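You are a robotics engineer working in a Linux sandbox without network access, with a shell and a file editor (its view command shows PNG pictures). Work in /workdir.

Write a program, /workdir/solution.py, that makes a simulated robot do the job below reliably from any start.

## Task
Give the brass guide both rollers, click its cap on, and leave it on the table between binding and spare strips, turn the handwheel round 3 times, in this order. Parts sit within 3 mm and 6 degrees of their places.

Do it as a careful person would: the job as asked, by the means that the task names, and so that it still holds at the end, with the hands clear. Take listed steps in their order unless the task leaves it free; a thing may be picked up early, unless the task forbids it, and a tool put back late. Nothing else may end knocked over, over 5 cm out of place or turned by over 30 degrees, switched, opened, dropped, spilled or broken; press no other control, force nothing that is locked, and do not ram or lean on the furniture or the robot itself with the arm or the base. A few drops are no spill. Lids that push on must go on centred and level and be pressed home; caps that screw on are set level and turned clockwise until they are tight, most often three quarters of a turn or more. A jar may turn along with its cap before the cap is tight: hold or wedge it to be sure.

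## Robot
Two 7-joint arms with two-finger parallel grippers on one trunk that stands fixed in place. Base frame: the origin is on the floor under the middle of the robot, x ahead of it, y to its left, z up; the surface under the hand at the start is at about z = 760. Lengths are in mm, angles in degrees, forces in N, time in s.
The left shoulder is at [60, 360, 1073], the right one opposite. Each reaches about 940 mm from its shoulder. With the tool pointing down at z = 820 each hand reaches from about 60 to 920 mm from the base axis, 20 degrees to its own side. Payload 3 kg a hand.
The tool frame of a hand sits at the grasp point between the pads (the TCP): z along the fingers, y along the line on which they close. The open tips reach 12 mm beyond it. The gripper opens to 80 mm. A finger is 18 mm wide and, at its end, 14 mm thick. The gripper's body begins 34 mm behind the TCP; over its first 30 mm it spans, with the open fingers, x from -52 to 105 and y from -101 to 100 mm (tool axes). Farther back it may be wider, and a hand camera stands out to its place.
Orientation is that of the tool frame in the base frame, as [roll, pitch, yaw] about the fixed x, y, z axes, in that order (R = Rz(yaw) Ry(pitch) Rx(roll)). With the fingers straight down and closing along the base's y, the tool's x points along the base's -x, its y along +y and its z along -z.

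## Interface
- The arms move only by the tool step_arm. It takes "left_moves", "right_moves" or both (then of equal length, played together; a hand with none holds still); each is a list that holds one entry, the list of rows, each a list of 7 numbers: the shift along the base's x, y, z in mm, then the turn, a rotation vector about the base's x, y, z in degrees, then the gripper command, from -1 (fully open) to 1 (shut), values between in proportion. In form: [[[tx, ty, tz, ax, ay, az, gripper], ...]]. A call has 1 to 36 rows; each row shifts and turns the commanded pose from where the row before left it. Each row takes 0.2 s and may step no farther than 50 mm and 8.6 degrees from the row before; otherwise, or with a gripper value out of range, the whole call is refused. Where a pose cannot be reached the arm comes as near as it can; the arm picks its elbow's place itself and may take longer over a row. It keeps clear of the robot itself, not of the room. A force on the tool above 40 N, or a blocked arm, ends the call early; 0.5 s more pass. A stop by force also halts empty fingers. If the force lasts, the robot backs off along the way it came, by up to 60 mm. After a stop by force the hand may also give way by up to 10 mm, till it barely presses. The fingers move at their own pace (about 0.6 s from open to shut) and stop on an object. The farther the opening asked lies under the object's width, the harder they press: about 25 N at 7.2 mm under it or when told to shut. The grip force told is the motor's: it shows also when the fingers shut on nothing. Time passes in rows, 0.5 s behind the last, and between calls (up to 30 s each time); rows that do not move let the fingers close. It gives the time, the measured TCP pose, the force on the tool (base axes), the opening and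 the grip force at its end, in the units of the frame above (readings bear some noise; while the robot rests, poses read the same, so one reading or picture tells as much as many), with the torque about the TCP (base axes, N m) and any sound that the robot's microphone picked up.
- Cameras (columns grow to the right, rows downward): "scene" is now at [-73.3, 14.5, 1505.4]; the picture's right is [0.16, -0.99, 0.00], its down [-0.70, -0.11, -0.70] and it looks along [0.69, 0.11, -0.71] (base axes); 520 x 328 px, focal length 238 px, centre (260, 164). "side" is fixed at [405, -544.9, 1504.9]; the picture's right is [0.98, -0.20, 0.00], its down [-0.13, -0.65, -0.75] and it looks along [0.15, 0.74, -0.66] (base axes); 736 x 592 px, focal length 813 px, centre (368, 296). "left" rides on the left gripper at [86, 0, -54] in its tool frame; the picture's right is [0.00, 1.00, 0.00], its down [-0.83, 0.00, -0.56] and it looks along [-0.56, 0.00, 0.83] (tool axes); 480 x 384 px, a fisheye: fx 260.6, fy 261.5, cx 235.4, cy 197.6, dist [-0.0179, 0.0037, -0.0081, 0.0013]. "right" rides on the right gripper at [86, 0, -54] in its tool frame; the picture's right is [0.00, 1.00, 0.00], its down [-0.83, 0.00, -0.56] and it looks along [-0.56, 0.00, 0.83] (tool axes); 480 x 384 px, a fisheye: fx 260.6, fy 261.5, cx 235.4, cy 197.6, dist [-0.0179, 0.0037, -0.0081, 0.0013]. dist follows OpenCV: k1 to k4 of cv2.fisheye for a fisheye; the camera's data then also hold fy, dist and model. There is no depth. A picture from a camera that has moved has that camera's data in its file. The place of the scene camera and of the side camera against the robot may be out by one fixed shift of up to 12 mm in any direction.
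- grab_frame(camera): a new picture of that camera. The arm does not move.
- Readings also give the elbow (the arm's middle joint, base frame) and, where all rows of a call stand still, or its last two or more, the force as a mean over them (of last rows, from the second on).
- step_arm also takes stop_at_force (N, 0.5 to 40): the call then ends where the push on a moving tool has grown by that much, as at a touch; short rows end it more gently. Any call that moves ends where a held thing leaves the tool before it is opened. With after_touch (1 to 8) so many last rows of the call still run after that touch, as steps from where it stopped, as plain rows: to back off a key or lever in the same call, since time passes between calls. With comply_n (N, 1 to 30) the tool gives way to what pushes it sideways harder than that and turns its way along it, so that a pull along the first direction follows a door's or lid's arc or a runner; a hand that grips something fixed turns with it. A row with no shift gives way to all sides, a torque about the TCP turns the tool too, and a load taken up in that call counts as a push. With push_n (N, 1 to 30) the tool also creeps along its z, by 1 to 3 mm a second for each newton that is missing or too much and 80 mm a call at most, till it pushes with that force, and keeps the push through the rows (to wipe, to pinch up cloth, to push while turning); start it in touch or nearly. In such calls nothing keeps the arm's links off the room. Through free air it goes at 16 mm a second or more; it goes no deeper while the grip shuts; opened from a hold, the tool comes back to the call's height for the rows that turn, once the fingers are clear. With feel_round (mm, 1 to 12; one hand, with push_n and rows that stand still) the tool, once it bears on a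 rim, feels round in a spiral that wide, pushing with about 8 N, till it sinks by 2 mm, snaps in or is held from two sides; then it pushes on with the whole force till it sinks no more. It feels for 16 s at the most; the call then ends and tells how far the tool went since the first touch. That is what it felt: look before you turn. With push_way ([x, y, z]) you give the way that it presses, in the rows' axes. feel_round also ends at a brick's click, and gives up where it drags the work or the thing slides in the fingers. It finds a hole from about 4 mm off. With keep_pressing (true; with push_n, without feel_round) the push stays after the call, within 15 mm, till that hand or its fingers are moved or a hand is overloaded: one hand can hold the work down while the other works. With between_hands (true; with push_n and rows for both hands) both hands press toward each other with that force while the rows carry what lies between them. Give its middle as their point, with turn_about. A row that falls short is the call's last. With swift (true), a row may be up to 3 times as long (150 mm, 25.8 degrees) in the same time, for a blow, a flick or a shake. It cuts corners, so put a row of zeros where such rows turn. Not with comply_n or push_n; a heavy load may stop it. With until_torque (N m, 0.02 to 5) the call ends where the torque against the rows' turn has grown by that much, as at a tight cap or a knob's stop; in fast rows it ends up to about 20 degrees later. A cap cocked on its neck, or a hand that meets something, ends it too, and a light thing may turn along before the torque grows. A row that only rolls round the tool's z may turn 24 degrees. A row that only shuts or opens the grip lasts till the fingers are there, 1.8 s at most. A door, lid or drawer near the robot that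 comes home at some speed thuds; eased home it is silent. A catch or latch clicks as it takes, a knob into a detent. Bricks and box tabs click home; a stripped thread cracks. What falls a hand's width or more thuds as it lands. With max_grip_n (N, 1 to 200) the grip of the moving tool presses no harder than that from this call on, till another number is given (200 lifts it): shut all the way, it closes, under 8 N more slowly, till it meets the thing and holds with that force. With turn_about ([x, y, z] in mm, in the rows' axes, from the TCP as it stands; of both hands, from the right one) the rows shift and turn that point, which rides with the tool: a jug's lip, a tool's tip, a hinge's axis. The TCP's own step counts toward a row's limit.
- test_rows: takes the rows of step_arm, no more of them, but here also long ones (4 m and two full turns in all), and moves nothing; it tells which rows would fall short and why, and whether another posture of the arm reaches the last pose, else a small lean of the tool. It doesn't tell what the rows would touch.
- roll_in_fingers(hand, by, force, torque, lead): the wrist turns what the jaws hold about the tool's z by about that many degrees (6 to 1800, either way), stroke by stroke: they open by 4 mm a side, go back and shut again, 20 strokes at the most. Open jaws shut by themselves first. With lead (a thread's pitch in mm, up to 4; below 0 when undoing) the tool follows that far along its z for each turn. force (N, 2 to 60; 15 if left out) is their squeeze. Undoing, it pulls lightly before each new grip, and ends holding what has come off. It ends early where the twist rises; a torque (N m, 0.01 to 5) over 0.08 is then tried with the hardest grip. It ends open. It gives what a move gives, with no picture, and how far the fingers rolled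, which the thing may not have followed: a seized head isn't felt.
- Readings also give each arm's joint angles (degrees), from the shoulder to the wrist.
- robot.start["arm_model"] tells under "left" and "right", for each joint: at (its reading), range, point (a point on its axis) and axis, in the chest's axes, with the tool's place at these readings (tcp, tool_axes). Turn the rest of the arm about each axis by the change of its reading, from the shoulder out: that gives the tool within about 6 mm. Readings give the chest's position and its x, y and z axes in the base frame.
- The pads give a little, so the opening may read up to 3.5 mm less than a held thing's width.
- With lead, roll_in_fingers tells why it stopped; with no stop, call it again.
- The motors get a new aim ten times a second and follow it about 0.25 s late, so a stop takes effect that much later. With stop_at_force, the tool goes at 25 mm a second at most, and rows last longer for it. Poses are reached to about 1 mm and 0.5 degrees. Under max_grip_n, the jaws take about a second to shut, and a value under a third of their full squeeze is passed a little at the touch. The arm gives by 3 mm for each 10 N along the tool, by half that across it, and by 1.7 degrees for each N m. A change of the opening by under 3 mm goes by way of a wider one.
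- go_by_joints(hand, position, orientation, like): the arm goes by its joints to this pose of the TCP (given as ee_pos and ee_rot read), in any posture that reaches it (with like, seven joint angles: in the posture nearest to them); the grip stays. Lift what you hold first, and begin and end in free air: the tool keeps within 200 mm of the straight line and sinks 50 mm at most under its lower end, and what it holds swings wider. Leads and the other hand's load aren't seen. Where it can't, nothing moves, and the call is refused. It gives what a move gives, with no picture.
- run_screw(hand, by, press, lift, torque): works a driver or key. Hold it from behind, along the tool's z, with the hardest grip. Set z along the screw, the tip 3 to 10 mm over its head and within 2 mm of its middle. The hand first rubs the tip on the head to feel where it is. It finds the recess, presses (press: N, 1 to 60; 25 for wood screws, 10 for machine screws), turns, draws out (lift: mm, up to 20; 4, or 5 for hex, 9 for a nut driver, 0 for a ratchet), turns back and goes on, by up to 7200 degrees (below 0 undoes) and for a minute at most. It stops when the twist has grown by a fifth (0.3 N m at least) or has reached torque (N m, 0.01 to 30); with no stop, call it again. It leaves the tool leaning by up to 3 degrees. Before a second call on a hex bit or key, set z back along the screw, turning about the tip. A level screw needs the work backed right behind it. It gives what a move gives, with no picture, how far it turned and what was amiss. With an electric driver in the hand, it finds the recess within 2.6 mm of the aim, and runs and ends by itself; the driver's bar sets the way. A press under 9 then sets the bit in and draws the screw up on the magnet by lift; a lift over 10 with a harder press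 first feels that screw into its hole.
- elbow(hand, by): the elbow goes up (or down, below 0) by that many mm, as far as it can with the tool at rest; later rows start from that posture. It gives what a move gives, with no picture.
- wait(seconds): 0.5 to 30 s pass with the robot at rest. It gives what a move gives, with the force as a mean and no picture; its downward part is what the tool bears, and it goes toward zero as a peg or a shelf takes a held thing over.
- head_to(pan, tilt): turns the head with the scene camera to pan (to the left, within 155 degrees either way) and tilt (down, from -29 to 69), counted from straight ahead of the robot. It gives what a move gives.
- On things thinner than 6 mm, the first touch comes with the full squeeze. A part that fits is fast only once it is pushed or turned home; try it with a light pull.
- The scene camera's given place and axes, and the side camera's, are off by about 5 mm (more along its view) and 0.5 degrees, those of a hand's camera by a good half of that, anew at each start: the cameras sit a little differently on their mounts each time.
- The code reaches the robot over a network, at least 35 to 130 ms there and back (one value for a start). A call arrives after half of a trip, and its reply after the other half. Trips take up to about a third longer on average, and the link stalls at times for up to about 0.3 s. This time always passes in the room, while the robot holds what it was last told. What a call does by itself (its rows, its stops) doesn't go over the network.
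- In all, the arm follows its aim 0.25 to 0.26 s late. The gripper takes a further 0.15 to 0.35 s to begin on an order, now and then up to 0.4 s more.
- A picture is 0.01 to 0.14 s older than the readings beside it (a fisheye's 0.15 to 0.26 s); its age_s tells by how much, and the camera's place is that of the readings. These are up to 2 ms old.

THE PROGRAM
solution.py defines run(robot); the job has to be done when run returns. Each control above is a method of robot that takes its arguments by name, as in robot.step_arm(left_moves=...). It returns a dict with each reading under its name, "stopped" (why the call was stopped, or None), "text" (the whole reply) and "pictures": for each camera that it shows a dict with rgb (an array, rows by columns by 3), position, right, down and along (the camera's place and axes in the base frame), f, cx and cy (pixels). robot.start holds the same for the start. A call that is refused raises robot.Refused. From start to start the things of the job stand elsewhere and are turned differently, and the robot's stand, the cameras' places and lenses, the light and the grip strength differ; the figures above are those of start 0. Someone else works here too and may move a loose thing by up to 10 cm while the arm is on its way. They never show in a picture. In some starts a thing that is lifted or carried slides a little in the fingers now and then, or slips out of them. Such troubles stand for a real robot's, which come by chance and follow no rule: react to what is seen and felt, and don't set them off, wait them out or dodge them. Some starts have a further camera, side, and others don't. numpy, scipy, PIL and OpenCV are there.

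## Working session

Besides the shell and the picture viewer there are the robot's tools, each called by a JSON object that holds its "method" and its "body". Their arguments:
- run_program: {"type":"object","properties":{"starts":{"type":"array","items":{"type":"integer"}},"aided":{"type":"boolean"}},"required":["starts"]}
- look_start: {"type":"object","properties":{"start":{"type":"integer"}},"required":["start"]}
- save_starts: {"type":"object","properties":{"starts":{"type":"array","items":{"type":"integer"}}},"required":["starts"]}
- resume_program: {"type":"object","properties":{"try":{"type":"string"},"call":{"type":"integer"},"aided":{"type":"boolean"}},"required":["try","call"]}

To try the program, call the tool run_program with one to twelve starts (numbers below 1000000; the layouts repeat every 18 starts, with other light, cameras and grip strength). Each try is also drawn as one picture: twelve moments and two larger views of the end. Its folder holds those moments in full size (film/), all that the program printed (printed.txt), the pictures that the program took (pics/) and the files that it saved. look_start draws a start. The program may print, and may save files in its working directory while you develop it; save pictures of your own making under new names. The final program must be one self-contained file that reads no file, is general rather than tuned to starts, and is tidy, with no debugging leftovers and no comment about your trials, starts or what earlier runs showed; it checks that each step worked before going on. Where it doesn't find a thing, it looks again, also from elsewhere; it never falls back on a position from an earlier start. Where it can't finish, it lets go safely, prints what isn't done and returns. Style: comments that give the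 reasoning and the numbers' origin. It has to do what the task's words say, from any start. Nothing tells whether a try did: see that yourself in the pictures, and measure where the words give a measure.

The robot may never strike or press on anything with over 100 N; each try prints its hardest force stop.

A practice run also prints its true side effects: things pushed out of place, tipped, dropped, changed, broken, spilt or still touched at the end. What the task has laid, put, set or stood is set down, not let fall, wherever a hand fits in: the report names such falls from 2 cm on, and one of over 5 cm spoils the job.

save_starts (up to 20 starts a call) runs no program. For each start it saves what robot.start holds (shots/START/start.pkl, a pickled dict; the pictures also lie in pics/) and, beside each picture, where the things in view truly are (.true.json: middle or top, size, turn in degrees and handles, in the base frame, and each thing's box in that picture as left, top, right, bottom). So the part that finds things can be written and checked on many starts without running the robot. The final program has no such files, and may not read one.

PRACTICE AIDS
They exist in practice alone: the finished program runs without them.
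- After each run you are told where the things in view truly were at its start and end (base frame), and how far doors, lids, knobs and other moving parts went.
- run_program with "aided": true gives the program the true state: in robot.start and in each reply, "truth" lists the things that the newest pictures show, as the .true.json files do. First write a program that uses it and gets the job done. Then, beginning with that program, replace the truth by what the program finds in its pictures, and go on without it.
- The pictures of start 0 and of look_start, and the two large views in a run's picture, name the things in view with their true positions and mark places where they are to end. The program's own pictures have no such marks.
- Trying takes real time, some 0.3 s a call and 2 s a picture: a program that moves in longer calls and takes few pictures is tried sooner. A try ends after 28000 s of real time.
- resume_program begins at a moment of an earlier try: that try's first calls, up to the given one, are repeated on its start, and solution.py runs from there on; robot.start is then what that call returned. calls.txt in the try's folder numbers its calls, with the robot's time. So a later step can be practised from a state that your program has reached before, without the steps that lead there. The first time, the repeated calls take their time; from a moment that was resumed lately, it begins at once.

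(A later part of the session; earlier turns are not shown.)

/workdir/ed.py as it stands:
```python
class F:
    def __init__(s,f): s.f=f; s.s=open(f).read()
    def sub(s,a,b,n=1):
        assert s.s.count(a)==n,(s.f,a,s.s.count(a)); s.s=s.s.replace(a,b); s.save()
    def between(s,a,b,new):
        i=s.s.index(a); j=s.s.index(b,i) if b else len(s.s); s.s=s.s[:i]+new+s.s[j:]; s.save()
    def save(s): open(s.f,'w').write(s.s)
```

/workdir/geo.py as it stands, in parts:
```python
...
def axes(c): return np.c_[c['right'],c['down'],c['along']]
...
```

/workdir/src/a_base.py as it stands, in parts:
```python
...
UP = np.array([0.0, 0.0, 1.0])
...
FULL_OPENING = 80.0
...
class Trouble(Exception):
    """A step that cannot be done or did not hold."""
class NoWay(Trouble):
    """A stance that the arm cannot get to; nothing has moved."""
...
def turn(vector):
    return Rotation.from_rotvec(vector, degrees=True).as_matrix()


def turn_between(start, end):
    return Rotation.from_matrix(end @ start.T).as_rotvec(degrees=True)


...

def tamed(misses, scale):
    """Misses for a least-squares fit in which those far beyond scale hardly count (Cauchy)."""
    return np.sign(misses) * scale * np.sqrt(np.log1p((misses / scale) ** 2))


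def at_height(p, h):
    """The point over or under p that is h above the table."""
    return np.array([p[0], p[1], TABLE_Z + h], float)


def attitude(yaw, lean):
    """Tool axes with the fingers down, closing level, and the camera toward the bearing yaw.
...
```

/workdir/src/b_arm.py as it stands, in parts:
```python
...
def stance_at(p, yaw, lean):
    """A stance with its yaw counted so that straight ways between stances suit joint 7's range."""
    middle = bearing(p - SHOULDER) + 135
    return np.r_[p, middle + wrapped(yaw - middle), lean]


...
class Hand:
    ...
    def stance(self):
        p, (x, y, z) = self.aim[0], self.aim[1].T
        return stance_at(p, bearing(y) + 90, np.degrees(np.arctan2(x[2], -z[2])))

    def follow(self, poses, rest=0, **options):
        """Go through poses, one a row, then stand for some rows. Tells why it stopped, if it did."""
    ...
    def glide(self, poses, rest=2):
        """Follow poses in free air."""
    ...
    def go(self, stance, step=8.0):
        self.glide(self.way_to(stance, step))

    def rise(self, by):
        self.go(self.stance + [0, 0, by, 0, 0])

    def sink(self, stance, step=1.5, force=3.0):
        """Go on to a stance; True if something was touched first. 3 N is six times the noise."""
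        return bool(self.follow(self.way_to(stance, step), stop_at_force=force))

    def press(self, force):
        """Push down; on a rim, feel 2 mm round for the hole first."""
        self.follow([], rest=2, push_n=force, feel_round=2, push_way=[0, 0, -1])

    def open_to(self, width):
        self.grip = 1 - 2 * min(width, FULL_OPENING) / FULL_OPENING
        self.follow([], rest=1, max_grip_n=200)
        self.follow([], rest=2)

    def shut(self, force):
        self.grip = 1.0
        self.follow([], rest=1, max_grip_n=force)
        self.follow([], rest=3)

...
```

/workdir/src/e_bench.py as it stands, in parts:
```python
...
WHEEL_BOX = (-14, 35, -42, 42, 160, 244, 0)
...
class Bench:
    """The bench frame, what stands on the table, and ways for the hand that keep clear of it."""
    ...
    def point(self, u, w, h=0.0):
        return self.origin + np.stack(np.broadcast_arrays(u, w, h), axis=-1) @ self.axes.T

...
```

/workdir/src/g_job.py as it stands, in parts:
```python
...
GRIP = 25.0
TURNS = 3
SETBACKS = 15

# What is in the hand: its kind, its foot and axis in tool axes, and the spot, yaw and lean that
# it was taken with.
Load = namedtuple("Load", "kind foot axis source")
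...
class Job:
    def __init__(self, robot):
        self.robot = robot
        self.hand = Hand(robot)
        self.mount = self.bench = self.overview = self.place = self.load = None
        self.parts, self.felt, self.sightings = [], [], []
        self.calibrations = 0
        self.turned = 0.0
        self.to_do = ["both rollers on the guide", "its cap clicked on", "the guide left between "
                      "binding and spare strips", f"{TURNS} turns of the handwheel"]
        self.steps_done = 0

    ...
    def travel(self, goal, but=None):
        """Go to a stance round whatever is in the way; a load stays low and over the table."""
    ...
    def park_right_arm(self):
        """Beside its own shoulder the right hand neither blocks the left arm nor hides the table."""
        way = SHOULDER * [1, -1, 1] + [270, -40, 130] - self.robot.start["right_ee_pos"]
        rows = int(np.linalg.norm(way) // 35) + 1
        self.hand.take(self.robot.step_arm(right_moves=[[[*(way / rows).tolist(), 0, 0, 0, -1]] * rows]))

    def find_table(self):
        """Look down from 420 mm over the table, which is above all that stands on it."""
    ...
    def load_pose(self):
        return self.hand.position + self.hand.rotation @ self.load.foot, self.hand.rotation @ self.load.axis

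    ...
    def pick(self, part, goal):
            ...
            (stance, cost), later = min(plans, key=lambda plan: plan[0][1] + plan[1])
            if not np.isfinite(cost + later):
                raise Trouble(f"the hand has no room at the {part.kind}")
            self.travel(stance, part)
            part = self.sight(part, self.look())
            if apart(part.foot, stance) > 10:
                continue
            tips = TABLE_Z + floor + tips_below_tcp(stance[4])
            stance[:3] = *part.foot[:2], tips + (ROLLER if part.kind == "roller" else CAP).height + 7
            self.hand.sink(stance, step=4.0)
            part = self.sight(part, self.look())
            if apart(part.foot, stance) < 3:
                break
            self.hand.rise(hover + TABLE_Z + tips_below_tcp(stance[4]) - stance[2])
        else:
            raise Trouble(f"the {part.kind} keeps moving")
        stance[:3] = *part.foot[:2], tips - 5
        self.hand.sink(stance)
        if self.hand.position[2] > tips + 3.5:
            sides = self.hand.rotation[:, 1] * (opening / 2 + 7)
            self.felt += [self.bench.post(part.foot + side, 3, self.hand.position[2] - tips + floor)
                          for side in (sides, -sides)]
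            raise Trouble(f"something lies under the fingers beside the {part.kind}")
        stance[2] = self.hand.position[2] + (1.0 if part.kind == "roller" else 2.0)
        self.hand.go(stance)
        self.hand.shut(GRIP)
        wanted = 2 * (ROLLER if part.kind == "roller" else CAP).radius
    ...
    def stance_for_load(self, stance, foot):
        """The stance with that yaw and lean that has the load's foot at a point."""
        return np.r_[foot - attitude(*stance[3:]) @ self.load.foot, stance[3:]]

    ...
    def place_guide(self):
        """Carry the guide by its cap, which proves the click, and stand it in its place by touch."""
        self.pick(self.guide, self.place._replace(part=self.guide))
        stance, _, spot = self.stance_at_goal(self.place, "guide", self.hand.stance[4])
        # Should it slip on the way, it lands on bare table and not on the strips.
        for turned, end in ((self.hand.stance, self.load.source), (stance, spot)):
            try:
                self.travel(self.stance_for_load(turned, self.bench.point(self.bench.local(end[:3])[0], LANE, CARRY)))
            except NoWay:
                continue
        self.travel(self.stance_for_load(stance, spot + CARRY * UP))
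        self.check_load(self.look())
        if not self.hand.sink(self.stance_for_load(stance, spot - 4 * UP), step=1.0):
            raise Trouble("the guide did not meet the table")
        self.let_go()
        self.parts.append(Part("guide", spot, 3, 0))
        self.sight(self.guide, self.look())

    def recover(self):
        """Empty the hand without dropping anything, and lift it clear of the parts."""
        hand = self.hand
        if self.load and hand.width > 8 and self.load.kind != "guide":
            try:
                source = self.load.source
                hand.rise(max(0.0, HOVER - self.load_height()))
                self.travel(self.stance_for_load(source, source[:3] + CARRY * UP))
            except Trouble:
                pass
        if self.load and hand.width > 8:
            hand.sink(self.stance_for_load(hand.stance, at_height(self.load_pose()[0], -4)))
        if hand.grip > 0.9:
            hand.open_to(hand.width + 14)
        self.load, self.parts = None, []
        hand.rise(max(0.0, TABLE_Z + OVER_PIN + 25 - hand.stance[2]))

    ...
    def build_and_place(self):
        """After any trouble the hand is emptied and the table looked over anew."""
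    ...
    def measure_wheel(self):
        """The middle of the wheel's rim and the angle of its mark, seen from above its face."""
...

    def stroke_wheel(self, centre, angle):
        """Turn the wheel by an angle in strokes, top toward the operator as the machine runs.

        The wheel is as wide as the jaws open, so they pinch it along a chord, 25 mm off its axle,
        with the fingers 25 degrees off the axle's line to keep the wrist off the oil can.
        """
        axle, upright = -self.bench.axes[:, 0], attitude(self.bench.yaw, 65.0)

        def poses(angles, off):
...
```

```bash
cd /workdir; cp -r src old/src_v3; python3 - <<'E'
from ed import F
f=F('src/b_arm.py')
f.sub('''    def press(self''','''    def land(self, stance):
        """Go down to a stance where a touch is due, or 5 mm beyond it; True if it came.

        The table is hard, so the last 3 mm are crept.
        """
        return self.sink(stance + [0, 0, 3, 0, 0]) or self.sink(stance - [0, 0, 5, 0, 0], step=0.5)

    def press(self''')
f=F('src/g_job.py')
f.sub('''        stance[:3] = *part.foot[:2], tips - 5
        self.hand.sink(stance)
''','''        stance[:3] = *part.foot[:2], tips
        self.hand.land(stance)
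''')
f.sub('self.hand.sink(self.stance_for_load(stance, spot - 4 * UP), step=1.0)','self.hand.land(self.stance_for_load(stance, spot))')
f.sub('hand.sink(self.stance_for_load(hand.stance, at_height(self.load_pose()[0], -4)))','hand.land(self.stance_for_load(hand.stance, at_height(self.load_pose()[0], 0)))')
f.sub('''TURNS = 3
''','''TURNS = 3
WHEEL_LEAN = 65.0               # fingers 25 degrees off the axle keep the wrist off the oil can
PINCH, CLEAR = 25.0, 55.0       # the TCP's distance from the axle: on the wheel, and 6 mm off its rim
LAG = 3.0                       # degrees that a stroke loses to the give of arm and pads
''')
f.between('    def stroke_wheel(self',None,'''    def wheel_poses(self, centre, rolls, offs):
        """Positions and axes of the hand, rolled about the axle and some way off it.

        The TCP keeps 3.5 mm toward the wheel's face, so that the tips stay off the pulley.
        """
        axle, (rolls, offs) = -self.bench.axes[:, 0], np.broadcast_arrays(np.atleast_1d(rolls), offs)
        spin = turn(rolls[:, None] * axle)
        return centre + 3.5 * axle + offs[:, None] * (spin @ UP), spin @ attitude(self.bench.yaw, WHEEL_LEAN)

    def at_wheel(self, centre):
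        """The hand's roll about the axle, and its distance from it."""
        axle = -self.bench.axes[:, 0]
        return (turn_between(attitude(self.bench.yaw, WHEEL_LEAN), self.hand.rotation) @ axle,
                np.linalg.norm(np.cross(self.hand.position - centre, axle)))

    def leave_wheel(self, centre):
        """Open, draw the fingers out along the radius, and roll the hand back to the top."""
        self.hand.open_to(FULL_OPENING)
        roll, off = self.at_wheel(centre)
        self.hand.glide([*zip(*self.wheel_poses(centre, roll, steps(off, CLEAR, 10))),
                         *zip(*self.wheel_poses(centre, steps(roll, 0, 6), CLEAR))])

    def stroke_wheel(self, centre, angle):
        """Turn the wheel by an angle in strokes, top toward the operator as the machine runs.

        The wheel is as wide as the jaws open, so they pinch it along a chord.
        """
        hand, around = self.hand, Bench(self.bench.origin, self.bench.yaw)
        around.tall = [box for box in self.bench.tall if box != WHEEL_BOX]
        rolls = np.arange(0.0, 131.0, 5.0)
        room = np.min([around.room(*self.wheel_poses(centre, rolls, off), FULL_OPENING)
                       for off in (PINCH, CLEAR)], axis=(0, 2))
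        longest = rolls[max(0, np.argmin(np.r_[room > 0, False]) - 1)]
        if longest < 45:
            raise NoWay("the hand has no room at the handwheel")
        strokes = int(np.ceil(angle / (longest - LAG)))
        self.travel(stance_at(self.wheel_poses(centre, 0.0, CLEAR + 15)[0][0], self.bench.yaw, WHEEL_LEAN))
        hand.go(hand.stance - [0, 0, 15, 0, 0])
        for _ in range(strokes):
            hand.follow(zip(*self.wheel_poses(centre, 0.0, steps(CLEAR, PINCH, 3))), rest=1, stop_at_force=5)
            # A finger that stops more than 8 mm short has landed on the rim, not beside it.
            if self.at_wheel(centre)[1] < PINCH + 8:
                hand.shut(15)
                start = self.at_wheel(centre)[0]
                # The pads stand 75 mm apart on the chord; under 60 they have missed the wheel.
                if hand.width > 60:
                    hand.follow(zip(*self.wheel_poses(centre, steps(0, angle / strokes + LAG, 6), PINCH)), rest=1)
                    self.turned += self.at_wheel(centre)[0] - start - LAG
            self.leave_wheel(centre)
        hand.rise(15)

    def turn_wheel(self):
        """Turn the wheel lap by lap, counting by the hand and correcting by the mark."""
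        self.hand.open_to(FULL_OPENING)
        centre, zero = self.measure_wheel()
        for lap in range(1, TURNS + 1):
            # Ending 10 degrees past the lap leaves room for the errors of count and mark.
            least = 0.0
            for _ in range(8):
                try:
                    self.stroke_wheel(centre, max(least, 360 * lap + 10 - self.turned))
                except Trouble as trouble:
                    print(f"Setback: {trouble}.")
                    if self.at_wheel(centre)[1] < CLEAR + 5:
                        self.leave_wheel(centre)
                centre, mark = self.measure_wheel()
                if zero is not None and mark is None:
                    least = 70.0        # less than the 90 degrees over which the mark shows
                    continue
                least = 0.0
                if zero is not None:
                    # The wheel can slip behind the hand, but it cannot run ahead of it.
                    self.turned -= (self.turned + 30 - mark + zero) % 360 - 30
                if self.turned > 360 * lap + (3 if lap == TURNS else -20):
                    break
            else:
                raise Trouble("the handwheel does not follow the hand")
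        self.steps_done = len(STEPS)

    def withdraw(self):
        """Let go of everything and wait over the table's front."""
        if abs(self.hand.rotation[2, 1]) > 0.1:
            # Rolled round the wheel, the hand is safest where it is.
            self.hand.open_to(FULL_OPENING)
        elif self.bench:
            self.recover()
            self.hand.rise(40)
            self.travel(stance_at(self.bench.point(-60, -200, 300), self.bench.yaw + 90, 0))


def run(robot):
    job = Job(robot)
    try:
        job.park_right_arm()
        job.find_table()
        job.build_and_place()
        job.turn_wheel()
    except (Trouble, robot.Refused) as trouble:
        print(f"Stopped: {trouble}.")
    try:
        job.withdraw()
    except Trouble as trouble:
        print(f"The hand stays where it is: {trouble}.")
    left = STEPS[job.steps_done:]
    print(f"Not done: {'; '.join(left)}." if left else "Done.")
''')
f.sub('''        self.to_do = ["both rollers on the guide", "its cap clicked on", "the guide left between "
                      "binding and spare strips", f"{TURNS} turns of the handwheel"]
''','')
f.sub('''SETBACKS = 15
''','''SETBACKS = 15
STEPS = ("both rollers on the guide", "its cap clicked on",
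         "the guide left between binding and spare strips", "three turns of the handwheel")
''')
f=F('src/a_base.py')
f.sub('''def tamed(''','''def steps(start, end, longest):
    """Even steps from one number to another, without the first."""
    return np.linspace(start, end, max(1, int(np.ceil(abs(end - start) / longest))) + 1)[1:]


def tamed(''')
E
awk 'length>110{print FILENAME":"FNR": "length}' src/*.py | tr '\n' ' '; sed -n 1,345p src/g_job.py
```

```text
src/b_arm.py:177: 114 src/f_find.py:94: 113 src/g_job.py:60: 113 src/g_job.py:75: 114 src/g_job.py:163: 111 src/g_job.py:237: 117 src/g_job.py:306: 112 src/g_job.py:345: 118 src/g_job.py:414: 113 src/g_job.py:470: 114 # -------------------------------------------------------------------------------------- the job

LEANS = (0.0, -12.0, -20.0, -25.0, 15.0, 30.0)
OVER_PIN = PIN_TOP + 6.0        # height of the fingertips that passes over every part
HOVER = PIN_TOP + 12.0          # height at which a load arrives over the pin, also if it has slid
CARRY = 20.0                    # loads pass just over the 16 mm bobbin tray, so a slip does no harm
LANE = FRONT_EDGE + 45          # w of the bare strip of table in front of the spare strips
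OPENING = {"roller": 54.0, "cap": 30.0, "guide": 26.0}      # 5 to 7 mm to spare on each side
GRIP = 25.0
TURNS = 3
WHEEL_LEAN = 65.0               # fingers 25 degrees off the axle keep the wrist off the oil can
PINCH, CLEAR = 25.0, 55.0       # the TCP's distance from the axle: on the wheel, and 6 mm off its rim
LAG = 3.0                       # degrees that a stroke loses to the give of arm and pads
SETBACKS = 15
STEPS = ("both rollers on the guide", "its cap clicked on",
         "the guide left between binding and spare strips", "three turns of the handwheel")

# What is in the hand: its kind, its foot and axis in tool axes, and the spot, yaw and lean that
# it was taken with.
Load = namedtuple("Load", "kind foot axis source")
# Where a load is to go: spots that will do, heights of the fingertips there, and the part there.
Goal = namedtuple("Goal", "spots tips part")


class Job:
    def __init__(self, robot):
        self.robot = robot
        self.hand = Hand(robot)
        self.mount = self.bench = self.overview = self.place = self.load = None
        self.parts, self.felt, self.sightings = [], [], []
        self.calibrations = 0
        self.turned = 0.0
        self.steps_done = 0

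    # Moving about.

    def boxes(self, but=None):
        boxes = list(self.felt)
        for part in self.parts:
            if part is not but:
                shape = shape_of(part.kind, part.level)
                boxes.append(self.bench.post(part.foot, shape.radius, shape.height))
                if part.kind == "guide":
                    top = CAP_SEAT + CAP.height if part.level == 3 else PIN_TOP
                    boxes.append(self.bench.post(part.foot, CAP.radius, top))
        return boxes

    def travel(self, goal, but=None):
        """Go to a stance round whatever is in the way; a load stays low and over the table."""
        start, front = self.hand.stance, self.bench.yaw + 90
        if self.load:
            rows, heights = (-170, -110, -50), {round(s[2] - TABLE_Z) for s in (start, goal)}
        else:
            rows, heights = (-250, -160, -60), (OVER_PIN + 20, 170, 300)
        via = np.array([stance_at(self.bench.point(u, w, h), front + yaw, lean)
                        for u in (-210, -150, -90, -30, 50, 150, 250, 340) for w in rows for h in heights
                        for yaw in range(-135, 136, 45) for lean in {round(start[4]), round(goal[4]), 0}])
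        boxes, load = self.boxes(but), shape_of(self.load.kind).radius if self.load else 0
        for margin in (25, 8):
            legs = route(start, goal, via, lambda s: self.bench.room(*poses_of(s), self.hand.width, boxes, load),
                         margin)
            if legs is not None:
                break
        else:
            raise NoWay("there is no clear way for the arm")
        self.hand.raise_elbow()
        for leg in legs:
            self.hand.go(leg, 15.0 if self.load else 30.0)

    def best_stance(self, foot, tips, lean, opening, but):
        """The roomiest stance over a spot with that lean, and its cost; the cost is infinite if
        none is clear at all the heights tips of the fingertips. It stands at the first of them.
        """
        turns = np.arange(-180, 180, 15.0)
        stances = np.array([[stance_at(at_height(foot, h + tips_below_tcp(lean)), self.bench.yaw + 90 + yaw, lean)
                             for yaw in turns] for h in tips])
        room = np.min([self.bench.room(*poses_of(s), opening, self.boxes(but)) for s in stances], axis=0)
        # An upright hand with the camera to the front is the plainest; room counts up to a limit.
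        cost = 0.04 * abs(turns) + 0.3 * abs(lean) - np.minimum(room, [15, 10]).sum(axis=1)
        cost[room.min(axis=1) < 1] = np.inf
        return stances[0, cost.argmin()], cost.min()

    def view_from(self, u, w, h, yaw, lean):
        self.travel(stance_at(self.bench.point(u, w, h), self.bench.yaw + yaw, lean))
        return self.look()

    # Looking.

    def look(self):
        return View(self.robot.grab_frame(camera="left")["pictures"]["left"], self.mount)

    def park_right_arm(self):
        """Beside its own shoulder the right hand neither blocks the left arm nor hides the table."""
        way = SHOULDER * [1, -1, 1] + [270, -40, 130] - self.robot.start["right_ee_pos"]
        rows = int(np.linalg.norm(way) // 35) + 1
        self.hand.take(self.robot.step_arm(right_moves=[[[*(way / rows).tolist(), 0, 0, 0, -1]] * rows]))

    def find_table(self):
        """Look down from 420 mm over the table, which is above all that stands on it."""
        for x, y in ((580, -10), (500, -70), (540, 60), (600, 130), (480, 150)):
            self.hand.go(stance_at(at_height((x, y), 420), 135, 15), 35.0)
            rough = find_bench(self.look())
            if rough:
                break
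        else:
            raise Trouble("the sewing machine's table is not to be seen")
        # From over the table, its front face cannot be taken for its top, and the fingers hide
        # neither the wheel nor the oil can.
        for u, w in ((-140, -90), (-90, -75), (-190, -60), (-40, -60)):
            self.hand.go(stance_at(rough.point(u, w, 420), rough.yaw + 90, 5), 35.0)
            view = self.look()
            bench = find_bench(view)
            if bench:
                self.bench, self.overview = bench, view
                can = find_can(view, bench)
                if can:
                    bench.tall += can
                    return
        if self.bench is None:
            raise Trouble("the edges of the table are not to be seen")

    @property
    def guide(self):
        return next((part for part in self.parts if part.kind == "guide"), None)

    def loose(self, kind):
        return [part for part in self.parts if part.kind == kind]

    def all_found(self):
        guide = self.guide
        return (len(self.loose("guide")) == 1 and len(self.loose("roller")) == 2 - min(guide.level, 2)
                and len(self.loose("cap")) == (guide.level < 3))

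    def parts_in(self, view):
        seen = find_parts(view, self.bench)
        if self.mount is None:
            self.sightings += [(view, shape_of(part.kind, part.level), part.foot) for part in seen]
        return seen

    def survey(self):
        """Look over the table from its front until every part is accounted for."""
        self.parts = []
        for u, w, yaw in ((-60, -200, 90), (100, -200, 90), (-190, -200, 90), (300, -200, 110),
                          (-130, -130, 140), (-130, -130, 50), (30, -230, 60), (-20, -230, 130)):
            try:
                seen = self.parts_in(self.view_from(u, w, 170, yaw, -12))
            except NoWay:
                continue
            # There is one guide and one cap, so a newer sighting of them overrules an older one.
            kinds = {part.kind for part in seen} - {"roller"}
            self.parts = seen + [old for old in self.parts if old.kind not in kinds
                                 and all(apart(old.foot, new.foot) > 24 for new in seen)]
            if self.all_found():
                return
        raise Trouble("not all parts of the guide are to be seen")

    def calibrate_camera(self):
        """Look at the parts from several sides and heights, and take the camera's error from that."""
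        self.calibrations += 1
        roller = min(self.loose("roller") or self.parts,
                     key=lambda part: apart(part.foot, self.bench.point(-110, -160)))
        u, w, _ = self.bench.local(roller.foot)
        for h, yaw, lean in ((62, 30, 0), (62, 90, 0), (62, 150, 0), (62, 195, 0), (70, 90, 30), (150, 90, 0)):
            try:
                self.parts_in(self.view_from(u, w, h, yaw, lean))
            except NoWay:
                continue
        self.mount = calibrate(self.sightings)
        self.overview.remount(self.mount)
        bench = fit_bench(self.overview, self.bench)
        if bench:
            bench.tall += find_can(self.overview, bench) or self.bench.tall[len(bench.tall):]
            self.bench = bench

    def find_place(self):
        for u, w, h, yaw in ((330, -190, 120, 120), (300, -200, 170, 100), (360, -220, 150, 140)):
            try:
                place = find_gap(self.view_from(u, w, h, yaw, -12), self.bench)
            except NoWay:
                continue
            if place is not None:
                # At the end of the arm's reach, a spot up to 24 mm nearer is still well in the gap.
                nearer = -unit(self.bench.axes[:, 0] + 1.5 * self.bench.axes[:, 1])
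                return Goal([place + by * nearer for by in (0, 8, 16, 24)], (seat(2), seat(2) + 30), None)
        raise Trouble("the binding and the spare strips are not to be seen")

    def sight(self, part, view, held=()):
        """Find a part again in a close picture, also if someone has moved it, and note its place."""
        seen = examine(view, part, held)
        if seen.score < 0.75:
            others = [other for other in self.parts if other is not part]
            found = [new for new in find_parts(view, self.bench, held)
                     if new.kind == part.kind and all(apart(new.foot, old.foot) > 15 for old in others)]
            if not found:
                raise Trouble(f"the {part.kind} is not where it was")
            seen = min(found, key=lambda new: apart(new.foot, part.foot))
        self.parts = [seen if other is part else other for other in self.parts]
        return seen

    # Handling.

    def load_pose(self):
        return self.hand.position + self.hand.rotation @ self.load.foot, self.hand.rotation @ self.load.axis

    def load_height(self):
        return self.load_pose()[0][2] - TABLE_Z

    def check_load(self, view):
        """Measure how the load sits in the fingers, and follow it if it has slid down a little.

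        Gives the corners of fingers and load, which hide what is behind them in that view.
        """
        hand, kind = self.hand, self.load.kind
        shape, (foot, axis) = shape_of(kind, 2), self.load_pose()
        # A fit pulls in from 3 mm off. One that starts lower must be clearly better to count.
        fits = [fit_part(view, shape, foot - down * UP, axis, (1, 5, 5), behind(hand.fingers()))
                for down in (0, 3, 6, 9)]
        best = max(fit.score for fit in fits)
        fit = next(fit for fit in fits if fit.score > best - 0.15)
        # It is good to 1 mm and 2 degrees for a roller, and to 2 mm and 10 degrees for the others.
        tilt = np.degrees(np.arccos(min(1.0, fit.axis[2])))
        if hand.width < 8 or fit.score < 0.45 or tilt > (5 if kind == "roller" else 16):
            raise Trouble(f"the {kind} does not sit well in the fingers")
        slid = (fit.foot - foot) @ hand.rotation * [1, 0, 1]
        if np.linalg.norm(slid) > (1.2 if kind == "roller" else 2.4):
            self.load = self.load._replace(foot=self.load.foot + slid)
        return [*hand.fingers(), rim_points(view.origin, shape, fit.foot, fit.axis, Outline.ANGLES)[0]]

    def click_cap(self):
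        """Press the gripped cap down until its click has been heard; that takes about 10 N."""
        for force in (20, 30):
            if "snap" not in self.hand.heard:
                self.hand.press(force)

    def stance_at_goal(self, goal, kind, lean):
        """The best stance at any of a goal's spots, its cost and that spot; later spots cost more."""
        options = [(*self.best_stance(spot, goal.tips, lean, OPENING[kind], goal.part), spot) for spot in goal.spots]
        return min(((stance, cost + 15 * k, spot) for k, (stance, cost, spot) in enumerate(options)),
                   key=lambda option: option[1])

    def pick(self, part, goal):
        """Take a part off the table, with a lean of the hand that will also do at the goal.

        The guide is taken by its cap. The fingertips feel for what the gripped piece stands on.
        """
        floor, opening = seat(2) if part.kind == "guide" else 0.0, OPENING[part.kind]
        hover = max(OVER_PIN, floor + CAP.height + 10)
        self.hand.open_to(opening)
        for _ in range(5):
            plans = [(self.best_stance(part.foot, (hover, floor + 1), lean, opening, part),
                      self.stance_at_goal(goal, part.kind, lean)[1]) for lean in LEANS]
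            (stance, cost), later = min(plans, key=lambda plan: plan[0][1] + plan[1])
            if not np.isfinite(cost + later):
                raise Trouble(f"the hand has no room at the {part.kind}")
            self.travel(stance, part)
            part = self.sight(part, self.look())
            if apart(part.foot, stance) > 10:
                continue
            tips = TABLE_Z + floor + tips_below_tcp(stance[4])
            stance[:3] = *part.foot[:2], tips + (ROLLER if part.kind == "roller" else CAP).height + 7
            self.hand.sink(stance, step=4.0)
            part = self.sight(part, self.look())
            if apart(part.foot, stance) < 3:
                break
            self.hand.rise(hover + TABLE_Z + tips_below_tcp(stance[4]) - stance[2])
        else:
            raise Trouble(f"the {part.kind} keeps moving")
        stance[:3] = *part.foot[:2], tips
        self.hand.land(stance)
        if self.hand.position[2] > tips + 3.5:
            sides = self.hand.rotation[:, 1] * (opening / 2 + 7)
            self.felt += [self.bench.post(part.foot + side, 3, self.hand.position[2] - tips + floor)
                          for side in (sides, -sides)]
            raise Trouble(f"something lies under the fingers beside the {part.kind}")
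        stance[2] = self.hand.position[2] + (1.0 if part.kind == "roller" else 2.0)
        self.hand.go(stance)
        self.hand.shut(GRIP)
        wanted = 2 * (ROLLER if part.kind == "roller" else CAP).radius
        if not wanted - 4 < self.hand.width < wanted + 1.5:
            raise Trouble(f"the fingers missed the {part.kind}")
        if part.kind == "guide":
            self.click_cap()
        # Shutting centres the part between the pads.
        foot = (part.foot - self.hand.position) @ self.hand.rotation * [1, 0, 1]
        self.load = Load(part.kind, foot, UP @ self.hand.rotation, np.r_[part.foot, stance[3:]])
        self.parts = [other for other in self.parts if other is not part]
        self.hand.rise(CARRY)
        self.check_load(self.look())

    def stance_for_load(self, stance, foot):
        """The stance with that yaw and lean that has the load's foot at a point."""
        return np.r_[foot - attitude(*stance[3:]) @ self.load.foot, stance[3:]]

    def let_go(self):
        self.hand.open_to(OPENING[self.load.kind])
        self.load = None
        self.hand.rise(CAP.height + 12)

    def put_on_pin(self):
        """Thread the held roller or cap on the guide's pin and press it home."""
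        kind, guide = self.load.kind, self.guide
        home = CAP_SEAT if kind == "cap" else seat(guide.level)
        for _ in range(5):
            lean = self.hand.stance[4]
            tips = self.hand.position[2] - tips_below_tcp(lean) - self.load_pose()[0][2]
            stance, cost = self.best_stance(guide.foot, (HOVER + tips, home + tips), lean, OPENING[kind], guide)
            if not np.isfinite(cost):
                raise Trouble("the hand has no room at the guide")
            self.travel(self.stance_for_load(stance, guide.foot + HOVER * UP))
            view = self.look()
            guide = self.sight(guide, view, self.check_load(view))
            if apart(guide.foot, stance) > 10:
                continue
            self.hand.go(self.stance_for_load(stance, guide.foot + OVER_PIN * UP))
            view = self.look()
            guide = self.sight(guide, view, self.check_load(view))
            if apart(guide.foot, self.load_pose()[0]) < 2.5:
                break
        else:
            raise Trouble(f"the {kind} could not be brought over the pin")
        self.hand.heard = ""
        self.hand.go(self.stance_for_load(stance, guide.foot + (PIN_TOP + 3) * UP))
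        for force in (3.0, 6.0):
            if self.load_height() > home + 1:
                self.hand.sink(self.stance_for_load(stance, guide.foot + (home - 2) * UP), 1.0, force)
        if kind == "cap":
            self.click_cap()
        elif self.load_height() > home + 1:
            self.hand.press(8)
        if self.load_height() > home + 2.5:
            raise Trouble(f"the {kind} did not go down the pin")
        self.let_go()
        seated = guide._replace(level=guide.level + 1)
        self.parts = [seated if other is guide else other for other in self.parts]
        if self.sight(seated, self.look()).level != seated.level:
            raise Trouble(f"the {kind} is not on the guide")

    def place_guide(self):
        """Carry the guide by its cap, which proves the click, and stand it in its place by touch."""
        self.pick(self.guide, self.place._replace(part=self.guide))
        stance, _, spot = self.stance_at_goal(self.place, "guide", self.hand.stance[4])
        # Should it slip on the way, it lands on bare table and not on the strips.
        for turned, end in ((self.hand.stance, self.load.source), (stance, spot)):
            try:
                self.travel(self.stance_for_load(turned, self.bench.point(self.bench.local(end[:3])[0], LANE, CARRY)))
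```

```bash
cd /workdir; ls; wc -l src/*.py dev.py; cat src/a_base.py src/b_arm.py
```

```text
c1.out
c2.out
chain.py
cover.py
dev.py
e1.py
e2.py
e3.py
e4.py
e5.py
e6.py
e7.py
e8.py
e9.py
ed.py
geo.py
kin0.py
m1.py
m2.py
mont.py
moves.py
old
ov.py
pics
plan.out
plan.py
runs
shots
show.py
solution.py
src
start0
summ.py
t1.py
t10.py
t11.py
t12.py
t13.py
t14.py
t15.py
t16.py
t17.py
t18.py
t19.py
t2.py
t20.py
t3.py
t4.py
t5.py
t6.py
t7.py
t8.py
t9.py
v
vis0.py
w0.py
xlib.py
  109 src/a_base.py
  180 src/b_arm.py
   71 src/c_view.py
  143 src/d_parts.py
  159 src/e_bench.py
  177 src/f_find.py
  528 src/g_job.py
   62 dev.py
 1429 total
"""Assemble the roller guide, stand it between binding and spare strips, turn the handwheel.

The left hand does all the work and its camera all the measuring; the right hand keeps out of
the way. Lengths are in mm, angles in degrees, forces in N.

The bench frame (u, w, h) lies on the table top under the middle of the handwheel: u runs along
the machine toward the needle, w toward the back of the table, h up.

A stance is a pose of the hand that closes level, as (x, y, z, yaw, lean): see attitude().
"""
import heapq
import itertools
from collections import namedtuple

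import cv2
import numpy as np
from scipy.ndimage import gaussian_filter1d, map_coordinates, maximum_filter1d
from scipy.optimize import least_squares
from scipy.spatial.transform import Rotation

UP = np.array([0.0, 0.0, 1.0])

# The robot, from its description.
TABLE_Z = 760.0
SHOULDER = np.array([60.0, 360.0, 1073.0])
FULL_OPENING = 80.0
TIP_REACH = 12.0
FINGER_HALF_WIDTH = 9.0
ROWS_PER_CALL = 36


class Trouble(Exception):
    """A step that cannot be done or did not hold."""


class NoWay(Trouble):
    """A stance that the arm cannot get to; nothing has moved."""


def unit(v):
    v = np.asarray(v, float)
    return v / np.linalg.norm(v, axis=-1, keepdims=True)


def dots(a, b):
    return np.sum(a * b, axis=-1)


def across(v, axis):
    """The direction of the part of v that is square to an axis."""
    return unit(v - axis * dots(v, axis)[..., None] + 1e-9)


def turn(vector):
    return Rotation.from_rotvec(vector, degrees=True).as_matrix()


def turn_between(start, end):
    return Rotation.from_matrix(end @ start.T).as_rotvec(degrees=True)


def heading(angle):
    angle = np.radians(angle)
    return np.stack([np.cos(angle), np.sin(angle), 0 * angle], axis=-1)


def bearing(v):
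    return np.degrees(np.arctan2(v[1], v[0]))


def wrapped(angle):
    return (angle + 180) % 360 - 180


def apart(a, b):
    """Distance seen from above."""
    return np.hypot(a[0] - b[0], a[1] - b[1])


def steps(start, end, longest):
    """Even steps from one number to another, without the first."""
    return np.linspace(start, end, max(1, int(np.ceil(abs(end - start) / longest))) + 1)[1:]


def tamed(misses, scale):
    """Misses for a least-squares fit in which those far beyond scale hardly count (Cauchy)."""
    return np.sign(misses) * scale * np.sqrt(np.log1p((misses / scale) ** 2))


def at_height(p, h):
    """The point over or under p that is h above the table."""
    return np.array([p[0], p[1], TABLE_Z + h], float)


def attitude(yaw, lean):
    """Tool axes with the fingers down, closing level, and the camera toward the bearing yaw.

    A positive lean tips the wrist away from the camera's side, which raises the camera.
    """
    out, lean = heading(yaw), np.radians(lean)[..., None]
    x, z = np.cos(lean) * out + np.sin(lean) * UP, np.sin(lean) * out - np.cos(lean) * UP
    return np.stack([x, np.cross(z, x), z], axis=-1)


def tips_below_tcp(lean):
    lean = np.radians(lean)
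    return TIP_REACH * np.cos(lean) + FINGER_HALF_WIDTH * abs(np.sin(lean))


# ------------------------------------------------------------------------------------- the arm

# Balls (x, y, z, radius) in tool axes round the gripper's body, its round middle (52 mm in radius
# from z = -44 on, measured by touch), the last two links and the camera with its stalk (measured
# in pictures). They have 8 mm to spare for the errors of servo and bench frame.
HAND_BALLS = np.array([(0, y, z, 35) for y in (-76, -40, 40, 76) for z in (-60, -85)]
                      + [(*(36 * heading(a)[:2]), -57, 25) for a in (-45, 0, 45, 135, 160, 180, 200, 225)]
                      + [(0, 0, -88, 60), (0, 0, -115, 60), (0, 0, -150, 54), (0, 50, -125, 44),
                         (0, -50, -125, 44), (0, 0, -200, 58), (0, 0, -243, 58), (92, 0, -64, 32)], float)
# The forearm passes the wrist on one side: (sideways, toward the elbow, radius).
FOREARM_BALLS = np.array([(0, 0, 56), (80, 0, 52), (85, 70, 45), (60, 140, 48), (30, 200, 58),
                          (0, 280, 60)], float)
# Links, from arm_model: the forearm's axis is 12.1 degrees off the line from wrist to elbow.
UPPER_ARM, FOREARM, FOREARM_BEND, WRIST_OFFSET, HAND_LENGTH = 326.5, 392.8, 12.1, 88.0, 207.0


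def arm_shape(p, rot, opening):
    """Balls round the left arm for many poses at once, elbow up, and which poses it reaches.

    The six balls of the fingers come first.
    """
    x, z = rot[..., 0], rot[..., 2]
    hub = p - HAND_LENGTH * z
    offset = across(SHOULDER - hub, z)
    # The wrist's offset points along the forearm, which in turn depends on the wrist's place.
    for _ in range(8):
        wrist = hub + WRIST_OFFSET * offset
        span = np.linalg.norm(SHOULDER - wrist, axis=-1, keepdims=True)
        home = (SHOULDER - wrist) / span
        cosine = (span ** 2 + FOREARM ** 2 - UPPER_ARM ** 2) / (2 * span * FOREARM)
        rise = np.arccos(np.clip(cosine, -1, 1)) + np.radians(FOREARM_BEND)
        back = home * np.cos(rise) + across(UP, home) * np.sin(rise)
        offset = unit(offset + across(back, z))
    side = np.cross(offset, z)
    joint_5 = np.degrees(np.arccos(np.clip(dots(across(z, back), across(-UP, back)), -1, 1)))
    joint_6 = np.degrees(np.arccos(-dots(back, z)))
    joint_7 = np.degrees(np.arctan2(dots(x, side), dots(x, offset)))
    # The joints keep 15 to 30 degrees off their limits, and the elbow 17 degrees off straight;
    # the wrist would flip over where joint 6 passes zero.
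    reached = ((span[:, 0] < 711) & (joint_5 < 135) & (joint_6 > 14) & (joint_6 < 160)
               & ((joint_7 < 104) | (joint_7 > 166)))
    fingers = [(0, s * (opening / 2 + 7), z, r) for s in (-1, 1) for z, r in ((3, 12), (-12, 14), (-27, 17))]
    in_tool = np.r_[fingers, HAND_BALLS]
    forearm = wrist[:, None] + FOREARM_BALLS[:, :1] * side[:, None] + FOREARM_BALLS[:, 1:2] * back[:, None]
    centres = np.concatenate([p[:, None] + in_tool[:, :3] @ rot.transpose(0, 2, 1), forearm], axis=1)
    # The arm picks its elbow's place itself, and the straighter the wrist, the more that swings
    # the forearm round the hand.
    swing = 12 / np.sin(np.radians(np.clip(joint_6, 14, 90)))
    radii = np.c_[np.tile(in_tool[:, 3], (len(p), 1)), FOREARM_BALLS[:, 2] + swing[:, None]]
    return centres, radii, reached


def stance_at(p, yaw, lean):
    """A stance with its yaw counted so that straight ways between stances suit joint 7's range."""
    middle = bearing(p - SHOULDER) + 135
    return np.r_[p, middle + wrapped(yaw - middle), lean]


def stances_between(start, end, step):
    """Stances on the straight way, at most step mm and 6 degrees apart, without the first."""
    way = end - start
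    n = int(np.ceil(max(1, np.linalg.norm(way[:3]) / step, np.linalg.norm(way[3:]) / 6)))
    return start + way * np.arange(1, n + 1)[:, None] / n


def poses_of(stances):
    return stances[:, :3], attitude(stances[:, 3], stances[:, 4])


class Hand:
    """The left hand: absolute moves on top of step_arm's relative rows.

    aim is the pose last asked for, and sent is what the rows so far add up to.
    """

    def __init__(self, robot):
        self.robot = robot
        self.grip = -1.0
        self.heard = ""
        self.take(robot.start)
        self.aim = self.sent = self.position, self.rotation

    def take(self, reply):
        self.reply = reply
        self.position = np.array(reply["left_ee_pos"], float)
        self.rotation = Rotation.from_euler("xyz", reply["left_ee_rot"], degrees=True).as_matrix()
        self.width = reply["left_width"]
        self.force = np.array(reply.get("left_mean force", reply["left_force"]), float)
        self.heard += " ".join(line for line in reply["text"].splitlines() if line.startswith("heard"))

    @property
    def stance(self):
        p, (x, y, z) = self.aim[0], self.aim[1].T
        return stance_at(p, bearing(y) + 90, np.degrees(np.arctan2(x[2], -z[2])))

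    def follow(self, poses, rest=0, **options):
        """Go through poses, one a row, then stand for some rows. Tells why it stopped, if it did."""
        poses = list(poses)
        poses += [poses[-1] if poses else self.aim] * rest
        for first in range(0, len(poses), ROWS_PER_CALL):
            rows = []
            for pose in poses[first:first + ROWS_PER_CALL]:
                # The robot takes rows to a tenth, so what is rounded off goes into the next row.
                row = np.zeros(6) if pose is self.aim else np.round(
                    np.r_[pose[0] - self.sent[0], turn_between(self.sent[1], pose[1])], 1)
                self.aim, self.sent = pose, (self.sent[0] + row[:3], turn(row[3:]) @ self.sent[1])
                rows.append([*row.tolist(), self.grip])
            try:
                self.take(self.robot.step_arm(left_moves=[rows], **options))
            except self.robot.Refused as refusal:
                self.aim = self.sent = self.position, self.rotation
                raise Trouble(f"a move was refused ({refusal})") from refusal
            stopped = self.reply["stopped"]
            # The servo errs by 3 mm and half a degree; much more means that rows fell short.
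            if "push_n" not in options and (np.linalg.norm(self.position - self.sent[0]) > 9 or
                                            np.linalg.norm(turn_between(self.rotation, self.sent[1])) > 3):
                stopped = stopped or "the arm fell short"
            if stopped or "push_n" in options:
                self.aim = self.sent = self.position, self.rotation
                return stopped
        return None

    def glide(self, poses, rest=2):
        """Follow poses in free air."""
        stopped = self.follow(poses, rest)
        if stopped:
            raise Trouble(stopped)
        # The servo misses by half a mm at random, and the commanded pose is not told after a
        # stop. Taking over a third of each miss removes what lasts and adds little of the rest.
        p, rot = self.sent
        self.sent = p + (self.position - p) / 3, turn(turn_between(rot, self.rotation) / 3) @ rot

    def raise_elbow(self):
        """The elbow drifts sideways from move to move, but arm_shape counts on its being up."""
        try:
            self.take(self.robot.elbow(hand="left", by=150))
        except self.robot.Refused:
            pass

    def way_to(self, stance, step):
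        return zip(*poses_of(stances_between(self.stance, stance, step)))

    def go(self, stance, step=8.0):
        self.glide(self.way_to(stance, step))

    def rise(self, by):
        self.go(self.stance + [0, 0, by, 0, 0])

    def sink(self, stance, step=1.5, force=3.0):
        """Go on to a stance; True if something was touched first. 3 N is six times the noise."""
        return bool(self.follow(self.way_to(stance, step), stop_at_force=force))

    def land(self, stance):
        """Go down to a stance where a touch is due, or 5 mm beyond it; True if it came.

        The table is hard, so the last 3 mm are crept.
        """
        return self.sink(stance + [0, 0, 3, 0, 0]) or self.sink(stance - [0, 0, 5, 0, 0], step=0.5)

    def press(self, force):
        """Push down; on a rim, feel 2 mm round for the hole first."""
        self.follow([], rest=2, push_n=force, feel_round=2, push_way=[0, 0, -1])

    def open_to(self, width):
        self.grip = 1 - 2 * min(width, FULL_OPENING) / FULL_OPENING
        self.follow([], rest=1, max_grip_n=200)
        self.follow([], rest=2)

    def shut(self, force):
        self.grip = 1.0
        self.follow([], rest=1, max_grip_n=force)
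        self.follow([], rest=3)

    def fingers(self):
        """The corners of each finger."""
        return [self.position + np.array([(x, side * (self.width / 2 + y), z) for x in (-9, 9)
                                          for y, z in ((0, 12), (14, 12), (0, -34), (24, -34))]) @ self.rotation.T
                for side in (-1, 1)]
```

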